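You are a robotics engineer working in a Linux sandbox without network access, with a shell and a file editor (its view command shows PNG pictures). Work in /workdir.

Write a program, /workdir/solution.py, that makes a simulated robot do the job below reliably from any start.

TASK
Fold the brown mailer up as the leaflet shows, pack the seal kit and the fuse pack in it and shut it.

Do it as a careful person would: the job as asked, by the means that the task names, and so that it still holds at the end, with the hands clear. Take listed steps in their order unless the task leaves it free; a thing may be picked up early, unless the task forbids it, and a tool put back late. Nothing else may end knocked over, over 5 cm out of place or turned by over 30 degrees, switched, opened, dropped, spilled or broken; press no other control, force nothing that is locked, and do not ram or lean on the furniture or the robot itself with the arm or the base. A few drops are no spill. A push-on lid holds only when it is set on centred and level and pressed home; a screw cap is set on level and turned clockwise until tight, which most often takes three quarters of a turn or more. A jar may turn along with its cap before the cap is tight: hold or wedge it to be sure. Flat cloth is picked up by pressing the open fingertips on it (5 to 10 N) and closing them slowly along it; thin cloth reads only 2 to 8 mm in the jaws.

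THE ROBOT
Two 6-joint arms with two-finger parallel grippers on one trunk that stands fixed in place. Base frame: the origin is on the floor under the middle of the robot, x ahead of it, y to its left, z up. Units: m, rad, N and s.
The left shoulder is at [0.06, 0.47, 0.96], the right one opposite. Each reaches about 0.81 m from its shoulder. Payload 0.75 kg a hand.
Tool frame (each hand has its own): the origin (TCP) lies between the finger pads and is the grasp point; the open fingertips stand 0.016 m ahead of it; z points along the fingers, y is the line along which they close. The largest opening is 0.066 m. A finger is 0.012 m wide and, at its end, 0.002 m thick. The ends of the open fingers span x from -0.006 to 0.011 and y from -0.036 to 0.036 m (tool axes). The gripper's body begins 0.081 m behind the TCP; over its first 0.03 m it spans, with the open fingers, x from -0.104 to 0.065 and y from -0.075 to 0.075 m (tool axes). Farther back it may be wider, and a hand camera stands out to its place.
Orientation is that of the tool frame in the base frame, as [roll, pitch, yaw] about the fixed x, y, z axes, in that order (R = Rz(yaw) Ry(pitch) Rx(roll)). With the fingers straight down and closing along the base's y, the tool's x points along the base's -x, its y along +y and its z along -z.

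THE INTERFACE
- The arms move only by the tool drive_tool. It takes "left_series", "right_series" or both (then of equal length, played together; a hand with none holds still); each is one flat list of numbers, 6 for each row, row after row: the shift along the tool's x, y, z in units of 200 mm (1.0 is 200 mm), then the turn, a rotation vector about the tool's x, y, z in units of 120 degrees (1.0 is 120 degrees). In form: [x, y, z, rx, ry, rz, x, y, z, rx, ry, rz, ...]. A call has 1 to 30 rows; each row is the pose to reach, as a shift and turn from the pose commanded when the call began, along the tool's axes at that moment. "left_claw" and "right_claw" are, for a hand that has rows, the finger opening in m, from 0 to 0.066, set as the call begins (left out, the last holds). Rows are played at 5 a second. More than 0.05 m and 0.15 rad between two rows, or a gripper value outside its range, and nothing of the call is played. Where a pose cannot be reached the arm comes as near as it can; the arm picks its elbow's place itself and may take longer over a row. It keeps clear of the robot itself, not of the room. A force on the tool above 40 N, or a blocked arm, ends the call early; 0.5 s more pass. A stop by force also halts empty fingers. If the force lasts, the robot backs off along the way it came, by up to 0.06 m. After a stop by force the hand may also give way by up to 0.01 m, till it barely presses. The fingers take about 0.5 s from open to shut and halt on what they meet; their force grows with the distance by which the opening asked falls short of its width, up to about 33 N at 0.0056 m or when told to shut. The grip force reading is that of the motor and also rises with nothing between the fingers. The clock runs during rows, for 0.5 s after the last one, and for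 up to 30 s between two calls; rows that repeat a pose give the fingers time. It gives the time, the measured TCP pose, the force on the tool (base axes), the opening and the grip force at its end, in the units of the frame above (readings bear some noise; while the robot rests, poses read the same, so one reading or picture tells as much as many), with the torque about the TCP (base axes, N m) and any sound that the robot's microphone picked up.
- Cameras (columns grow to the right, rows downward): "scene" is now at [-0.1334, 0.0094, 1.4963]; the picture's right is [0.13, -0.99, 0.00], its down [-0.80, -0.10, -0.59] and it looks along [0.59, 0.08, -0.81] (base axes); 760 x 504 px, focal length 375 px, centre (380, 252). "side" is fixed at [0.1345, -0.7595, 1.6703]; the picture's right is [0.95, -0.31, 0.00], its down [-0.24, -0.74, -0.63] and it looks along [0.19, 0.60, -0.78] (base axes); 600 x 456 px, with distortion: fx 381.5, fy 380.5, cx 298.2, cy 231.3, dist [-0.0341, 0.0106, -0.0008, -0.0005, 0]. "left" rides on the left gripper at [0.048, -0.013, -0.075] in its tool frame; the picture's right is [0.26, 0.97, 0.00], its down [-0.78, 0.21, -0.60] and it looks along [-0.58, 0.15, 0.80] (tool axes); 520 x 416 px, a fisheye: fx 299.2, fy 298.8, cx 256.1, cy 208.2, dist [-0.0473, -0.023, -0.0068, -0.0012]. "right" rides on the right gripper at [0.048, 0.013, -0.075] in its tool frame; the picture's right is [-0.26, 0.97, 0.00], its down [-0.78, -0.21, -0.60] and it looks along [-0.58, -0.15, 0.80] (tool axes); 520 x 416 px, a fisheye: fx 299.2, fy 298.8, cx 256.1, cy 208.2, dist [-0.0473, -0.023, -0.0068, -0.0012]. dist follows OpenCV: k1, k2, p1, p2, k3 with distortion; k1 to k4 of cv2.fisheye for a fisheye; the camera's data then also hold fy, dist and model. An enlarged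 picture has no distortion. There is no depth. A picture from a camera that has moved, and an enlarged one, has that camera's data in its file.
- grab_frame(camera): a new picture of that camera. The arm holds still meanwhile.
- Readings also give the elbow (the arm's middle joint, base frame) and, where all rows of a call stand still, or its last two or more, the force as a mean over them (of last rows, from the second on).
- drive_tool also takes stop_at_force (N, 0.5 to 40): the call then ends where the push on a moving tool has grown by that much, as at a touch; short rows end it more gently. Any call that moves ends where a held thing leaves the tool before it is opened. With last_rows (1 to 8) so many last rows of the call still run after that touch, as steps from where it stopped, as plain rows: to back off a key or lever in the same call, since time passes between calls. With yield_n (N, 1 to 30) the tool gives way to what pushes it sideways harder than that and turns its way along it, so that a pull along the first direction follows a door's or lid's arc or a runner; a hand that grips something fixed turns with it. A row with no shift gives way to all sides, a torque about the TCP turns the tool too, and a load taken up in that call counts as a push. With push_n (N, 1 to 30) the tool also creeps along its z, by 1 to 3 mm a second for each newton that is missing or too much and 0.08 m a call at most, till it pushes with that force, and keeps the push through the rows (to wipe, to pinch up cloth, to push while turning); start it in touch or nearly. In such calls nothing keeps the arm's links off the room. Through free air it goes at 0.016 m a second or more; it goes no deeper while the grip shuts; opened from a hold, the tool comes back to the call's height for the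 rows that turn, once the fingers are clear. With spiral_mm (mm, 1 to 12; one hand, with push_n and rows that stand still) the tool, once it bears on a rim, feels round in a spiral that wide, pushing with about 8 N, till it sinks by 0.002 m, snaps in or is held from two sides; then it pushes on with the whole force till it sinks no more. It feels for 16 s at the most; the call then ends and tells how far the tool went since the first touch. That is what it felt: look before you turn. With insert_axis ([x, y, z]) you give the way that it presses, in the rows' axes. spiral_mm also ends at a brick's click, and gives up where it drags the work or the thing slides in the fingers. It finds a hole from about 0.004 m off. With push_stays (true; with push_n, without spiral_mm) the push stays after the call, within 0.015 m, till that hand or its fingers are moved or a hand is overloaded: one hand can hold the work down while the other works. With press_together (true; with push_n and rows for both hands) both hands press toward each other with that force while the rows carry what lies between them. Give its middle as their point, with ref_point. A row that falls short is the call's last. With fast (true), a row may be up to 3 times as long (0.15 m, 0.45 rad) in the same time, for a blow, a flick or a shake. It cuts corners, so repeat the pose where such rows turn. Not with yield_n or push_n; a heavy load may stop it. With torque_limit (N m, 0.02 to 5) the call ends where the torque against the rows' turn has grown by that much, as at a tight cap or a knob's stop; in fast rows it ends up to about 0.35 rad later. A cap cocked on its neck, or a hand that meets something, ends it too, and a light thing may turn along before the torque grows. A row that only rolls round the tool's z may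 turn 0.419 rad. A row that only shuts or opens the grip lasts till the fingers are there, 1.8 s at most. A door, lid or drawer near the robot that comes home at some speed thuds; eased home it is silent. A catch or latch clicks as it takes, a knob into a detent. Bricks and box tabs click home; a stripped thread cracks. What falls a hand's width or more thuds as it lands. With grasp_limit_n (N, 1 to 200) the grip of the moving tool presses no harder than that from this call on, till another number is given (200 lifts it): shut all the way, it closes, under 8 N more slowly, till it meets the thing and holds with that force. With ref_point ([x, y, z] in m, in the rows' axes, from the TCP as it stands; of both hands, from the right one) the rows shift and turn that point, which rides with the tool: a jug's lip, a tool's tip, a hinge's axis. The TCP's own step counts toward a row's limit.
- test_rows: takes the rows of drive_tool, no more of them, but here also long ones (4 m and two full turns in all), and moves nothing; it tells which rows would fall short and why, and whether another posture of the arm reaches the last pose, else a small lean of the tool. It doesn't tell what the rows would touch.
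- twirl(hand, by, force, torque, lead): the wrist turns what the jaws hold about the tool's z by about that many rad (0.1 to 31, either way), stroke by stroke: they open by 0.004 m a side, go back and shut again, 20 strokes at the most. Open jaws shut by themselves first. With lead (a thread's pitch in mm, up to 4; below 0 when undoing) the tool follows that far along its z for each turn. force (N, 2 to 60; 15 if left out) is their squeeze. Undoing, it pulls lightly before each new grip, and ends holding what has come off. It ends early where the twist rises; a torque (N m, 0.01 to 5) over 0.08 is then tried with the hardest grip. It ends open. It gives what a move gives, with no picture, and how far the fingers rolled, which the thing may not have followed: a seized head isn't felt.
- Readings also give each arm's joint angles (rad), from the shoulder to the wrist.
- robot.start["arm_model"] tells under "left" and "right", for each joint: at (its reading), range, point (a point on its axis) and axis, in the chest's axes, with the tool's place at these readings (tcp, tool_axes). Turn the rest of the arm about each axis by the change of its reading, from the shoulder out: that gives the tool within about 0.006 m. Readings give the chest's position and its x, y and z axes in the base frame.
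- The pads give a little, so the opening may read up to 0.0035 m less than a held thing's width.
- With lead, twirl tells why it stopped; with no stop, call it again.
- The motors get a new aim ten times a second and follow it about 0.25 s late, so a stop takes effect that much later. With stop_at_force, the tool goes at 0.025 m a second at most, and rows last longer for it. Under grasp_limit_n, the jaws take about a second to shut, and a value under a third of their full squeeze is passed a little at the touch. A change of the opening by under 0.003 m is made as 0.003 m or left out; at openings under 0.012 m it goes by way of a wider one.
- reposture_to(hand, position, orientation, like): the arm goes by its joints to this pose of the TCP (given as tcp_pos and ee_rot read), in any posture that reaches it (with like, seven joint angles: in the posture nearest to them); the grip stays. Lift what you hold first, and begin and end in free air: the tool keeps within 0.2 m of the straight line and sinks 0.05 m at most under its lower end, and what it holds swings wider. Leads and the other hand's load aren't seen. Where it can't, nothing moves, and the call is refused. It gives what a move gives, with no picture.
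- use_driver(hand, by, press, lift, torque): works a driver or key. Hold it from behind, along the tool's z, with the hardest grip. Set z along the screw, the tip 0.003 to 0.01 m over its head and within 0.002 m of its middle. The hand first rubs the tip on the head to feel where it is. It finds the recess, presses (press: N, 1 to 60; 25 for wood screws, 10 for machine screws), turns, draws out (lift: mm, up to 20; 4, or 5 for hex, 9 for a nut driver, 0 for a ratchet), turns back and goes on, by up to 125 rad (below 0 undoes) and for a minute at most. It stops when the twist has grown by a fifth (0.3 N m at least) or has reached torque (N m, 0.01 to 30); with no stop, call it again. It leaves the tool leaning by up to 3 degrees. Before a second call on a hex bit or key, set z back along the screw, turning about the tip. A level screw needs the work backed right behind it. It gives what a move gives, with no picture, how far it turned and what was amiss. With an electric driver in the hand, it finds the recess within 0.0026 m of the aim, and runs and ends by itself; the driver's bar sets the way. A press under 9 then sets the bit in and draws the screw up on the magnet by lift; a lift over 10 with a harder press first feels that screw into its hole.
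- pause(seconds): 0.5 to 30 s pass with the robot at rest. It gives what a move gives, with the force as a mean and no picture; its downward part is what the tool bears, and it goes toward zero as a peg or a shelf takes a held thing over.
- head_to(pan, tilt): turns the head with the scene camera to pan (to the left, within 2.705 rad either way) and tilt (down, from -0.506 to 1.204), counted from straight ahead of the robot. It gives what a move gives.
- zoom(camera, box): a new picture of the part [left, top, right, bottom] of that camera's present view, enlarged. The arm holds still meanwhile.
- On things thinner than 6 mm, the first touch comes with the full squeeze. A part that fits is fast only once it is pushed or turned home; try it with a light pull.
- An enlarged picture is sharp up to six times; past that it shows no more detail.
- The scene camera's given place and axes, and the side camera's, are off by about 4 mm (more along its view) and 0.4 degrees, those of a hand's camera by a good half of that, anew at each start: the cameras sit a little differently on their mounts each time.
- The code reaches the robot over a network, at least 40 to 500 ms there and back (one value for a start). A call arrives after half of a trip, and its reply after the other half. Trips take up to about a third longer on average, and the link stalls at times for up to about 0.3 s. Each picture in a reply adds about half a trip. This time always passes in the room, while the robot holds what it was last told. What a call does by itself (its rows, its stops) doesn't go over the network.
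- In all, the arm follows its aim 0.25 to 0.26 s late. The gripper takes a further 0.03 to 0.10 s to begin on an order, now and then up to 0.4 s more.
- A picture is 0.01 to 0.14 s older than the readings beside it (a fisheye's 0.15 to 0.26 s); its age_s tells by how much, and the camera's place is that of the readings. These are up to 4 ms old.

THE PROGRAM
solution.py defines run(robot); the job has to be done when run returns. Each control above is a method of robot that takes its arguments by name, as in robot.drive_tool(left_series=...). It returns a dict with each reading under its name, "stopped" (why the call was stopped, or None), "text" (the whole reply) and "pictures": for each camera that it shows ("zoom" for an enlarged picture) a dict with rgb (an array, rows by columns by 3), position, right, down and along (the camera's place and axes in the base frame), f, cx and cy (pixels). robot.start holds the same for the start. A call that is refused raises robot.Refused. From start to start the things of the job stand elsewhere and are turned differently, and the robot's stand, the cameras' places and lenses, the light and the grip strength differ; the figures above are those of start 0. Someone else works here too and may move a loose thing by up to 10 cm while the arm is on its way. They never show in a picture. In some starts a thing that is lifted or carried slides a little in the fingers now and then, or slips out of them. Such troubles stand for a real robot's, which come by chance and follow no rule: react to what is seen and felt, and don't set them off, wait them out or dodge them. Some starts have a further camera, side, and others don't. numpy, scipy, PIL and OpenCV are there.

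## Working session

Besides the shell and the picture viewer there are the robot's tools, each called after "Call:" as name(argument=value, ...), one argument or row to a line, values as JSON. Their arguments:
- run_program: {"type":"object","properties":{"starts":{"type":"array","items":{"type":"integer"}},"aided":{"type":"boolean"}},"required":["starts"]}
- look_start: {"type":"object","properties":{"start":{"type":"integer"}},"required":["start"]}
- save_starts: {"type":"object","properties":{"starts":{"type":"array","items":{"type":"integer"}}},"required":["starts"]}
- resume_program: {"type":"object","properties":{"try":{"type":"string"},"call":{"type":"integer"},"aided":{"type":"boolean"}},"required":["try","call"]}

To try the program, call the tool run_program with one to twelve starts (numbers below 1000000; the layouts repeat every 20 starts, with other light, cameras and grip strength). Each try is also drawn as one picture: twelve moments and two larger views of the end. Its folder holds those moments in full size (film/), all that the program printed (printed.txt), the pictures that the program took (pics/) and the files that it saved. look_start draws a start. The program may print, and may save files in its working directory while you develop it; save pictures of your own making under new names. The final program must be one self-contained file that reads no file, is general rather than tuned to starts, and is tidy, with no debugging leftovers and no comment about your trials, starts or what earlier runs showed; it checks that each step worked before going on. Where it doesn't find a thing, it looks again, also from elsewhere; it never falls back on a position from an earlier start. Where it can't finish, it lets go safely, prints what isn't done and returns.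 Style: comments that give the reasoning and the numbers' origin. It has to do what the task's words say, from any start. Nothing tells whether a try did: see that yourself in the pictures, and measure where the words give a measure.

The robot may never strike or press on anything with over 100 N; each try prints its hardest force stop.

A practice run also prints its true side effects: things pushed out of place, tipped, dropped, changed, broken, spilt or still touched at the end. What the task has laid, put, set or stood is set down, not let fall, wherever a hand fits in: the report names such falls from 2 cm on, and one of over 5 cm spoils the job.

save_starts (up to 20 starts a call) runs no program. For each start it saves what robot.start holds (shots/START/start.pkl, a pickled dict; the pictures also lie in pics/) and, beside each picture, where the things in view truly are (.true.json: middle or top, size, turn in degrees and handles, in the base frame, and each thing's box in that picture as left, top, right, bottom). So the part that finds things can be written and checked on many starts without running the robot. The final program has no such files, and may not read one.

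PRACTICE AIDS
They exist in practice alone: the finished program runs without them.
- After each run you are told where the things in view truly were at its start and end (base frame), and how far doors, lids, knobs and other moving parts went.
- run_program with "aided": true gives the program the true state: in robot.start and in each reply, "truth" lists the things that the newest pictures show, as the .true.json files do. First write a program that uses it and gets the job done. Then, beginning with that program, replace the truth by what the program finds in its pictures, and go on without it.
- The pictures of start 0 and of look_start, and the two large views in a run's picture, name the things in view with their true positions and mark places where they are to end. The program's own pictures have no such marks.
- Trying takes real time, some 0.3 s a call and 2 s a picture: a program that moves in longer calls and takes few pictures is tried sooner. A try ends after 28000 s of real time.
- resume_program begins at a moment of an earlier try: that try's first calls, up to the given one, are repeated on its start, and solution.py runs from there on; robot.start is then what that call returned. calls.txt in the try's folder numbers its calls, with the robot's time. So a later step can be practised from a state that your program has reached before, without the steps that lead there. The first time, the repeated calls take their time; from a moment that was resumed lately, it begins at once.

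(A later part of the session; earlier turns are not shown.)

View /workdir/tmp/a.png

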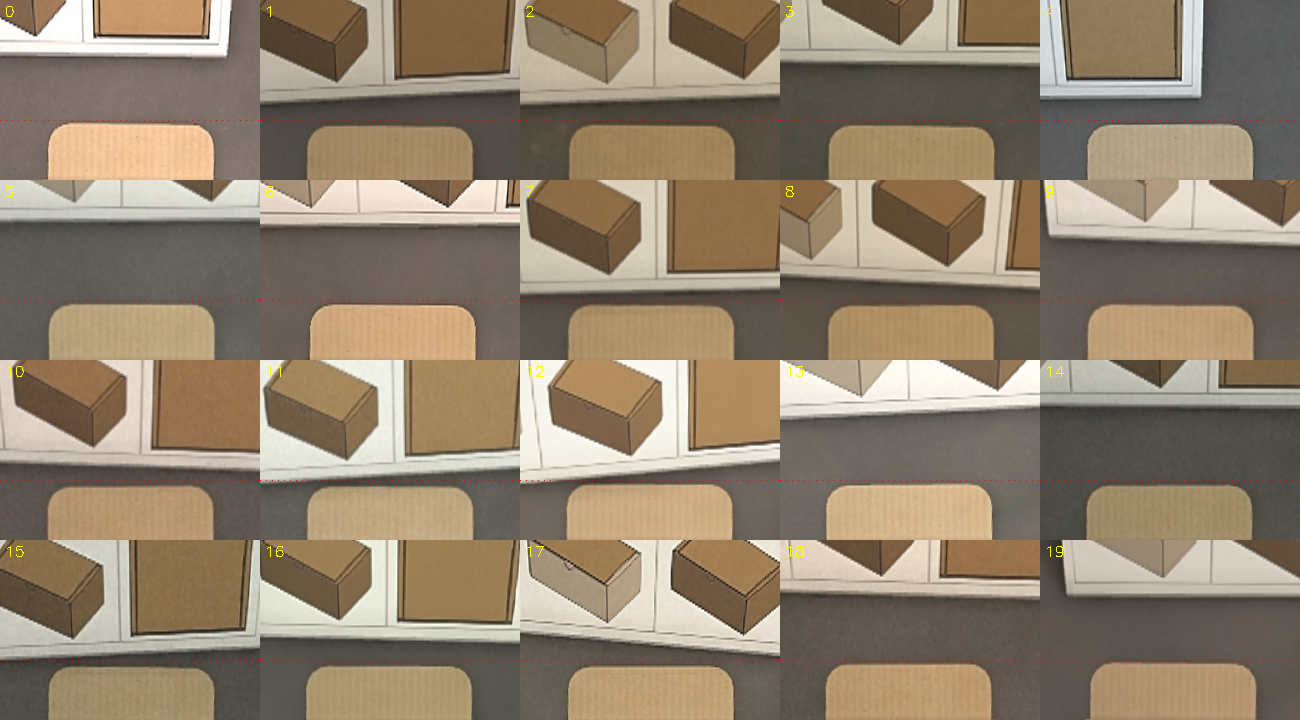

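```bash
cd /workdir; sed -n '/raise the back/,/fold the left/p;/shut the lid/,$p' runs/083_start21/log.txt | cut -c1-120
```

```text
# 96 raise the back wall
98 174s is_raised 300 1 -0.5 |   w 66 66 e 2 3 q0.97
102 192s   z 1.4 300 1 -0.5 |   w 66 0 e 3 6
103 195s   met [-1.3 -1.6  0.4] 300 1 -0.5 |   w 66 0 e 2 6
105 201s pried 300 1 -0.5 | lbe=27  w 66 0 e 2 6
112 221s lifted 300 1 -0.3 | back=92 lid=-47 lbe=-4  w 2 0 e 2 6
115 227s lift_wall 300 1 -0.5 | back=81 lid=-25 lbe=-1  w 2 0 e 1 4 q0.97
117 236s both 299 1 -0.5 |   w 2 2 e 1 1
118 239s carried 409 -3 0.3 |   w 2 2 e 1 2
120 244s pushed 407 -2 -0.3 | back=117 lbe=-29 rbe=-29  w 2 2 e 7 7
121 257s over 408 -2 -0.3 |   w 2 2 e 7 6
127 270s is_raised 410 -1 -0.6 | back=82 lid=-23 lbe=-1 rbe=-10  w 24 24 e 2 3 q0.97
# 127 raise the front wall
129 276s is_raised 410 -1 -0.6 |   w 24 24 e 3 4 q0.97
133 294s   z 1.6 410 -1 -0.6 |   w 66 0 e 3 6
134 296s   met [-1.9 -1.6  0.5] 410 -1 -0.6 |   w 66 0 e 3 6
136 302s pried 410 -1 -0.6 | lfe=26  w 66 0 e 3 6
143 320s lifted 410 -1 -0.9 | front=94 lfe=-5  w 2 0 e 3 6
146 326s lift_wall 411 -2 -0.5 | front=81 lfe=-1 tilt 1 w 2 0 e 1 2 q0.96 [1.8 0.6 0.2]
149 340s both 412 -1 -0.3 |  tilt 1 w 2 2 e 1 3
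150 342s carried 413 -1 -0.6 |  tilt 1 w 2 2 e 1 2
152 346s pushed 413 -3 -0.3 | front=148 lfe=-24 rfe=-24  w 3 3 e 6 6
153 359s over 413 -2 -0.3 |   w 3 3 e 6 5
159 372s is_raised 414 -2 -0.6 | front=80 lfe=-2 rfe=-9  w 24 24 e 1 2 q0.96
# 159 fold the left ears and side wall
# 293 shut the lid
296 733s is_shut 417 -1 0.3 |   w 60 57 e 2 3 q0.96
301 753s in 417 -3 1.5 | lid=-18 lw=88 rw=90  w 2 2 e 4 5
306 762s tuck_in 411 1 5.3 | back=91 lid=52  w 40 2 e 3 4 q0.92 [-2.3 -0.2  0.2]
313 782s held 410 0 5.5 | rw=88  w 2 0 e 2 13
315 793s over 410 2 5.5 | tuck=95  w 4 0 e 9 12
319 803s rest 408 1 5.2 | lid=43 tuck=55  w 20 0 e 2 2
321 816s pushed 408 1 5.2 | lid=48 tuck=125  w 0 0 e 4 3
322 819s entered 408 1 5.2 | lid=75 tuck=104  w 0 0 e 5 6
323 821s let 408 1 5.2 | tuck=101  w 0 0 e 1 6
324 825s down 408 1 5.2 | lid=90 tuck=90  w 0 0 e 1 6
328 833s is_shut 408 1 5.2 |   w 0 0 e 0 3 q0.91 tuck~84(90) lw~82(89)
ALL DONE
328 833s end 408 1 5.2 | front=89 back=91 lid=90 tuck=90 lfe=90 lbe=90 lw=89 lo=90 lt=80 li=99 rfe=90 rbe=90 rw=89 ro=90
```

```bash
cd /workdir && ls && wc -l src/*.py && cat src/a_base.py src/b_arm.py
```

```text
att.py
bak
dev.py
dry.py
e1.py
e2.py
ed.py
err.py
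fit0.py
ident.py
kin.py
last.sh
lg.sh
lib0.py
lib1.py
loc.py
log.txt
mont.py
over.py
pics
real.py
runs
setst.py
shots
sim.py
sm.sh
solution.py
src
start0
tmp
   53 src/a_base.py
  217 src/b_arm.py
  108 src/c_mailer.py
  121 src/d_view.py
  218 src/e_sight.py
  663 src/f_job.py
 1380 total
"""Fold the brown mailer as the leaflet shows, pack the seal kit and the fuse pack, and shut it."""
import re
from contextlib import suppress
from functools import cached_property

import cv2
import numpy as np
from scipy.optimize import differential_evolution, least_squares
from scipy.spatial import cKDTree
from scipy.spatial.transform import Rotation

# Lengths are in mm and angles in degrees throughout, except for joint angles (rad) and for what
# goes to or comes from the robot (m, rad).
TABLE = 740.0
SIDE = {'left': 1, 'right': -1}
OTHER = {'left': 'right', 'right': 'left'}
X, Y, Z = np.eye(3)
CHANCE = np.random.default_rng(0)


class Failed(Exception):
    """A step that cannot be finished."""


class Unseen(Failed):
    """A thing that the picture does not show."""


def sin(a):
    return np.sin(np.radians(a))


def cos(a):
    return np.cos(np.radians(a))


def unit(v):
    v = np.asarray(v, float)
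    return v / (np.linalg.norm(v, axis=-1, keepdims=True) + 1e-12)


def rot(axis, angle):
    """Rotation matrix about a unit axis."""
    x, y, z = axis
    K = np.array([[0, -z, y], [z, 0, -x], [-y, x, 0]])
    return np.eye(3) + sin(angle) * K + (1 - cos(angle)) * K @ K


def steps(first, last, most):
    """Evenly spaced values from first to last, at most so far apart."""
    return np.linspace(first, last, int(np.ceil(abs(last - first) / most)) + 1)


# ---------------------------------------------------------------------------------------------
# The arms
# ---------------------------------------------------------------------------------------------
# Link lengths as in robot.start["arm_model"]. Poses are those of the point between the
# fingertips, which stands TIP ahead of the TCP, since all folding is done with the very tips.
UPPER_X, UPPER_Z, FOREARM, HAND, TIP = 59.55, 300.0, 300.0, 216.0, 16.0
Q_MIN = np.array([-3.05, -1.81, 0.27, -3.05, -1.83, -3.05])
Q_MAX = np.array([3.05, 1.21, 3.05, 3.05, 2.18, 3.05])
SHORTFALL = np.array([0, 0, 0, 0, 0, 0.3])  # a little less roll leaves the fingertips in place
OPEN = 66.0
ROWS_PER_S = 5
DOWN = np.diag([-1.0, 1.0, -1.0])
# The joints, identified from command minus reading: the lag from dry friction (rad), the sag
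# (rad for each mm of the hand's lever about the joint) and the stiffness (N mm/rad).
FRICTION = np.array([2.7, 14.0, 6.0, 2.5, 3.0, 2.5]) * 1e-3
SAG = np.array([0, 41, 27, 65, 35, 0]) * 1e-6
STIFFNESS = np.array([65, 250, 250, 40, 55, 20]) * 1e3


def shoulder(hand):
    return np.array([60.0, 470.0 * SIDE[hand], 960.0])


def chain(hand, q):
    """Fingertip position, tool axes, and each joint's axis and a point on it."""
    a = np.degrees(q)
    waist = rot(Z, a[0])
    elbow = shoulder(hand) + waist @ rot(Y, a[1]) @ [UPPER_X, 0, UPPER_Z]
    fore = waist @ rot(Y, a[1] + a[2]) @ rot(Z, a[3])
    wrist = elbow + FOREARM * fore[:, 2]
    R = fore @ rot(Y, a[4]) @ rot(Z, a[5])
    axes = np.array([Z, waist[:, 1], waist[:, 1], fore[:, 2], fore[:, 1], R[:, 2]])
    points = np.array([shoulder(hand), shoulder(hand), elbow, wrist, wrist, wrist])
    return wrist + HAND * R[:, 2], R, axes, points


def solve(hand, p, R, near=None):
    """Joint angles for a pose, elbow up; with near, the wrist posture closest to those angles."""
    d = p - HAND * R[:, 2] - shoulder(hand)
    upper, bent, reach = np.hypot(UPPER_X, UPPER_Z), np.arctan2(UPPER_X, UPPER_Z), np.linalg.norm(d)
    rise = np.arccos(np.clip((upper**2 + reach**2 - FOREARM**2) / (2 * upper * reach), -1, 1))
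    bend = np.arccos(np.clip((reach**2 - upper**2 - FOREARM**2) / (2 * upper * FOREARM), -1, 1))
    arm = [np.arctan2(d[1], d[0]), np.arctan2(np.hypot(d[0], d[1]), d[2]) - rise - bent, bend + bent]
    M = (rot(Z, np.degrees(arm[0])) @ rot(Y, np.degrees(arm[1] + arm[2]))).T @ R
    both = [np.array(arm + [np.arctan2(s * M[1, 2], s * M[0, 2]), s * np.arccos(np.clip(M[2, 2], -1, 1)),
                            np.arctan2(s * M[2, 1], -s * M[2, 0])]) for s in (1, -1)]
    if near is None:
        return both[0]
    return near + min(((q - near + np.pi) % (2 * np.pi) - np.pi for q in both), key=lambda d: abs(d).sum())


def step_between(hand, first, last):
    """The TCP's shift and turn from one set of joint angles to another, in the first one's tool axes."""
    (p0, R0), (p, R) = chain(hand, first)[:2], chain(hand, last)[:2]
    return (p - p0 - TIP * (R[:, 2] - R0[:, 2])) @ R0, Rotation.from_matrix(R0.T @ R).as_rotvec(degrees=True)


class Arm:
    """One arm's state. Its joints truly stand a constant offset from their readings, and its
    base a constant shift from where it is said to be."""

    def __init__(self, hand, reply):
        self.hand = hand
        self.offset, self.shift = np.zeros(6), np.zeros(3)
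        self.sense = np.zeros(6)
        self.read(reply)
        self.adopt(self.reading)

    def read(self, reply):
        s = -SIDE[self.hand]
        rough = np.array(reply[self.hand + '_joint angles'])[[0, 1, 3, 4, 5, 6]] * [s, 1, 1, s, 1, s]
        R = Rotation.from_euler('xyz', reply[self.hand + '_ee_rot']).as_matrix()
        self.reading = solve(self.hand, 1000 * np.array(reply[self.hand + '_tcp_pos']) + TIP * R[:, 2], R, rough)
        self.width = 1000 * reply[self.hand + '_gripper_width']

    def adopt(self, command):
        """Take over a command that the robot has set by itself."""
        self.command, self.goal, self.force = command, self.reading, np.zeros(3)

    def forward(self, q):
        p, R = chain(self.hand, q + self.offset)[:2]
        return p + self.shift, R

    def inverse(self, p, R, near=None):
        return solve(self.hand, p - self.shift, R, near) - self.offset

    def pose(self):
        return self.forward(self.reading)

    def aim(self):
        return self.forward(self.goal)

    def holding(self, q, force=np.zeros(3)):
        """The command that holds the soft joints at q and has the fingertips push with a force."""
        tip, R, axes, points = chain(self.hand, q)
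        lever = np.cross(axes, points[3] + 100 * R[:, 2] - points)[:, 2]
        return q + SAG * lever + np.cross(axes, tip - points) @ force / STIFFNESS

    def lead(self, q, force):
        """That command, and so much more as to overcome the friction on the way there."""
        self.sense = np.clip(self.sense + (q - self.goal) / 0.001, -1, 1)
        self.goal, self.force = q, force
        return self.holding(q, force) + FRICTION * self.sense


class Arms:
    """Moves the fingertips through true poses, making up for offsets, friction and sag."""

    def __init__(self, robot):
        self.robot = robot
        self.arm = {hand: Arm(hand, robot.start) for hand in SIDE}
        self.clicks = 0
        self.commands_known = False

    def __getitem__(self, hand):
        return self.arm[hand]

    def note(self, reply):
        for arm in self.arm.values():
            arm.read(reply)
        self.clicks += str(reply.get('heard')).count('click')
        return reply

    def wait(self, seconds):
        self.note(self.robot.pause(seconds=seconds))

    def reposture(self, hand, p, R):
        """Go to a pose by the robot's own path; this also makes its command known exactly."""
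        q, s = solve(hand, p, R), -SIDE[hand]
        self.note(self.robot.reposture_to(
            hand=hand, position=((p - TIP * R[:, 2]) / 1000).tolist(),
            orientation=Rotation.from_matrix(R).as_euler('xyz').tolist(),
            like=np.insert(q * [s, 1, 1, s, 1, s], 2, 0).tolist()))
        self.arm[hand].adopt(q)

    def plan(self, paths, speed, swing):
        """Rows of (joint angles, force) for each hand, through its waypoints (p, R[, force])."""
        rows = {hand: [(self.arm[hand].goal, self.arm[hand].force)] for hand in paths}
        count = max(map(len, paths.values()))
        for i in range(count):
            legs, n = {}, 1
            for hand, path in paths.items():
                p, R, force = (*path[min(i, len(path) - 1)], np.zeros(3))[:3]
                q0, force0 = rows[hand][-1]
                p0, R0 = self.arm[hand].forward(q0)
                turn, dq = Rotation.from_matrix(R0.T @ R).as_rotvec(), self.arm[hand].inverse(p, R) - q0
                legs[hand] = p0, p - p0, R0, turn, q0, dq, force0, force - force0
                n = max(n, np.linalg.norm(p - p0) * ROWS_PER_S / speed, np.linalg.norm(force - force0) / 6,
                        abs(dq).max() / 0.25 if i in swing else np.linalg.norm(turn) / 0.12)
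            n = int(np.ceil(n - 1e-3))
            times = [(k + 1) / n for k in range(n)]
            if i == count - 1 and speed > 45:
                times[-1:] = [1 - 0.25 / n, 1]  # ease in, or the soft joints overshoot
            for hand, (p0, dp, R0, turn, q0, dq, force0, dforce) in legs.items():
                for t in times:
                    R = R0 @ Rotation.from_rotvec(turn * t).as_matrix()
                    q = q0 + dq * t if i in swing else self.arm[hand].inverse(p0 + dp * t, R, rows[hand][-1][0])
                    within = np.clip(q, Q_MIN, Q_MAX)
                    if (abs(q - within) > SHORTFALL).any():
                        raise Failed('a pose is out of the %s arm\'s reach' % hand + str((i, q.round(2))))
                    rows[hand].append((within, force0 + dforce * t))
        return {hand: r[1:] for hand, r in rows.items()}

    def move(self, paths, speed=120, swing=(), claws=None, dwell=0, laden=False, **options):
        """Follow the waypoints in straight lines; the legs listed in swing go by the joints."""
        rows = self.plan(paths, speed, swing)
        idle = {hand: arm.command for hand, arm in self.arm.items()}
        wanted = [dict(idle, **{hand: self.arm[hand].lead(*step) for hand, step in zip(rows, row)})
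                  for row in zip(*(r + r[-1:] * dwell for r in rows.values()))]
        options.update({hand + '_claw': width / 1000 for hand, width in (claws or {}).items()}, fast=bool(swing))
        hands = list(rows)
        while wanted:
            wanted = self.shorten(wanted, bool(swing))
            reply = self.play(wanted[:30], hands, options)
            done, stopped = 30, reply['stopped'] or next((key for key in reply if 'out of reach' in key), None)
            if stopped:
                # Any stop makes both arms hold where they are. Card that slides out from
                # between open jaws counts as a lost hold, which is no reason to give up.
                harmless = 'left the tool' in stopped and not laden
                self.commands_known = False
                for arm in self.arm.values():
                    arm.command = arm.holding(arm.reading)
                    if not harmless:
                        arm.adopt(arm.command)
                if not harmless:
                    raise Failed(stopped)
                row = re.search(r'row (\d+)', stopped)
                done, hands = max(1, int(row[1]) - 1) if row else 29, list(SIDE)
                wanted.append(wanted[-1])
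            wanted = wanted[done:]

    def shorten(self, wanted, fast):
        """Split up commands: a row may go 50 mm and 8.6 degrees, a fast one farther."""
        commands = [{hand: arm.command for hand, arm in self.arm.items()}]
        for new in wanted:
            last = commands[-1]
            size = np.max([np.linalg.norm(step_between(hand, last[hand], new[hand]), axis=1) for hand in SIDE], axis=0)
            parts = steps(0, 1, 1 / max(1, *size / ((80, 18) if fast else (48, 8))))[1:]
            commands += [{hand: last[hand] + t * (new[hand] - last[hand]) for hand in SIDE} for t in parts]
        return commands[1:]

    def play(self, commands, hands, options):
        series = {}
        for hand in hands:
            rows = [step_between(hand, self.arm[hand].command, command[hand]) for command in commands]
            series[hand + '_series'] = (np.array(rows) / [[200], [120]]).ravel().tolist()
            self.arm[hand].command = commands[-1][hand]
        return self.note(self.robot.drive_tool(**series, **options))

    def stay(self, hand):
        return (*self.arm[hand].aim(), self.arm[hand].force)

    def grip(self, hands, width, limit=200):
        """Set the opening with the hands at rest; in motion, the robot may take it for a lost hold."""
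        self.move({hand: [self.stay(hand)] for hand in hands}, claws=dict.fromkeys(hands, width), grasp_limit_n=limit)
```

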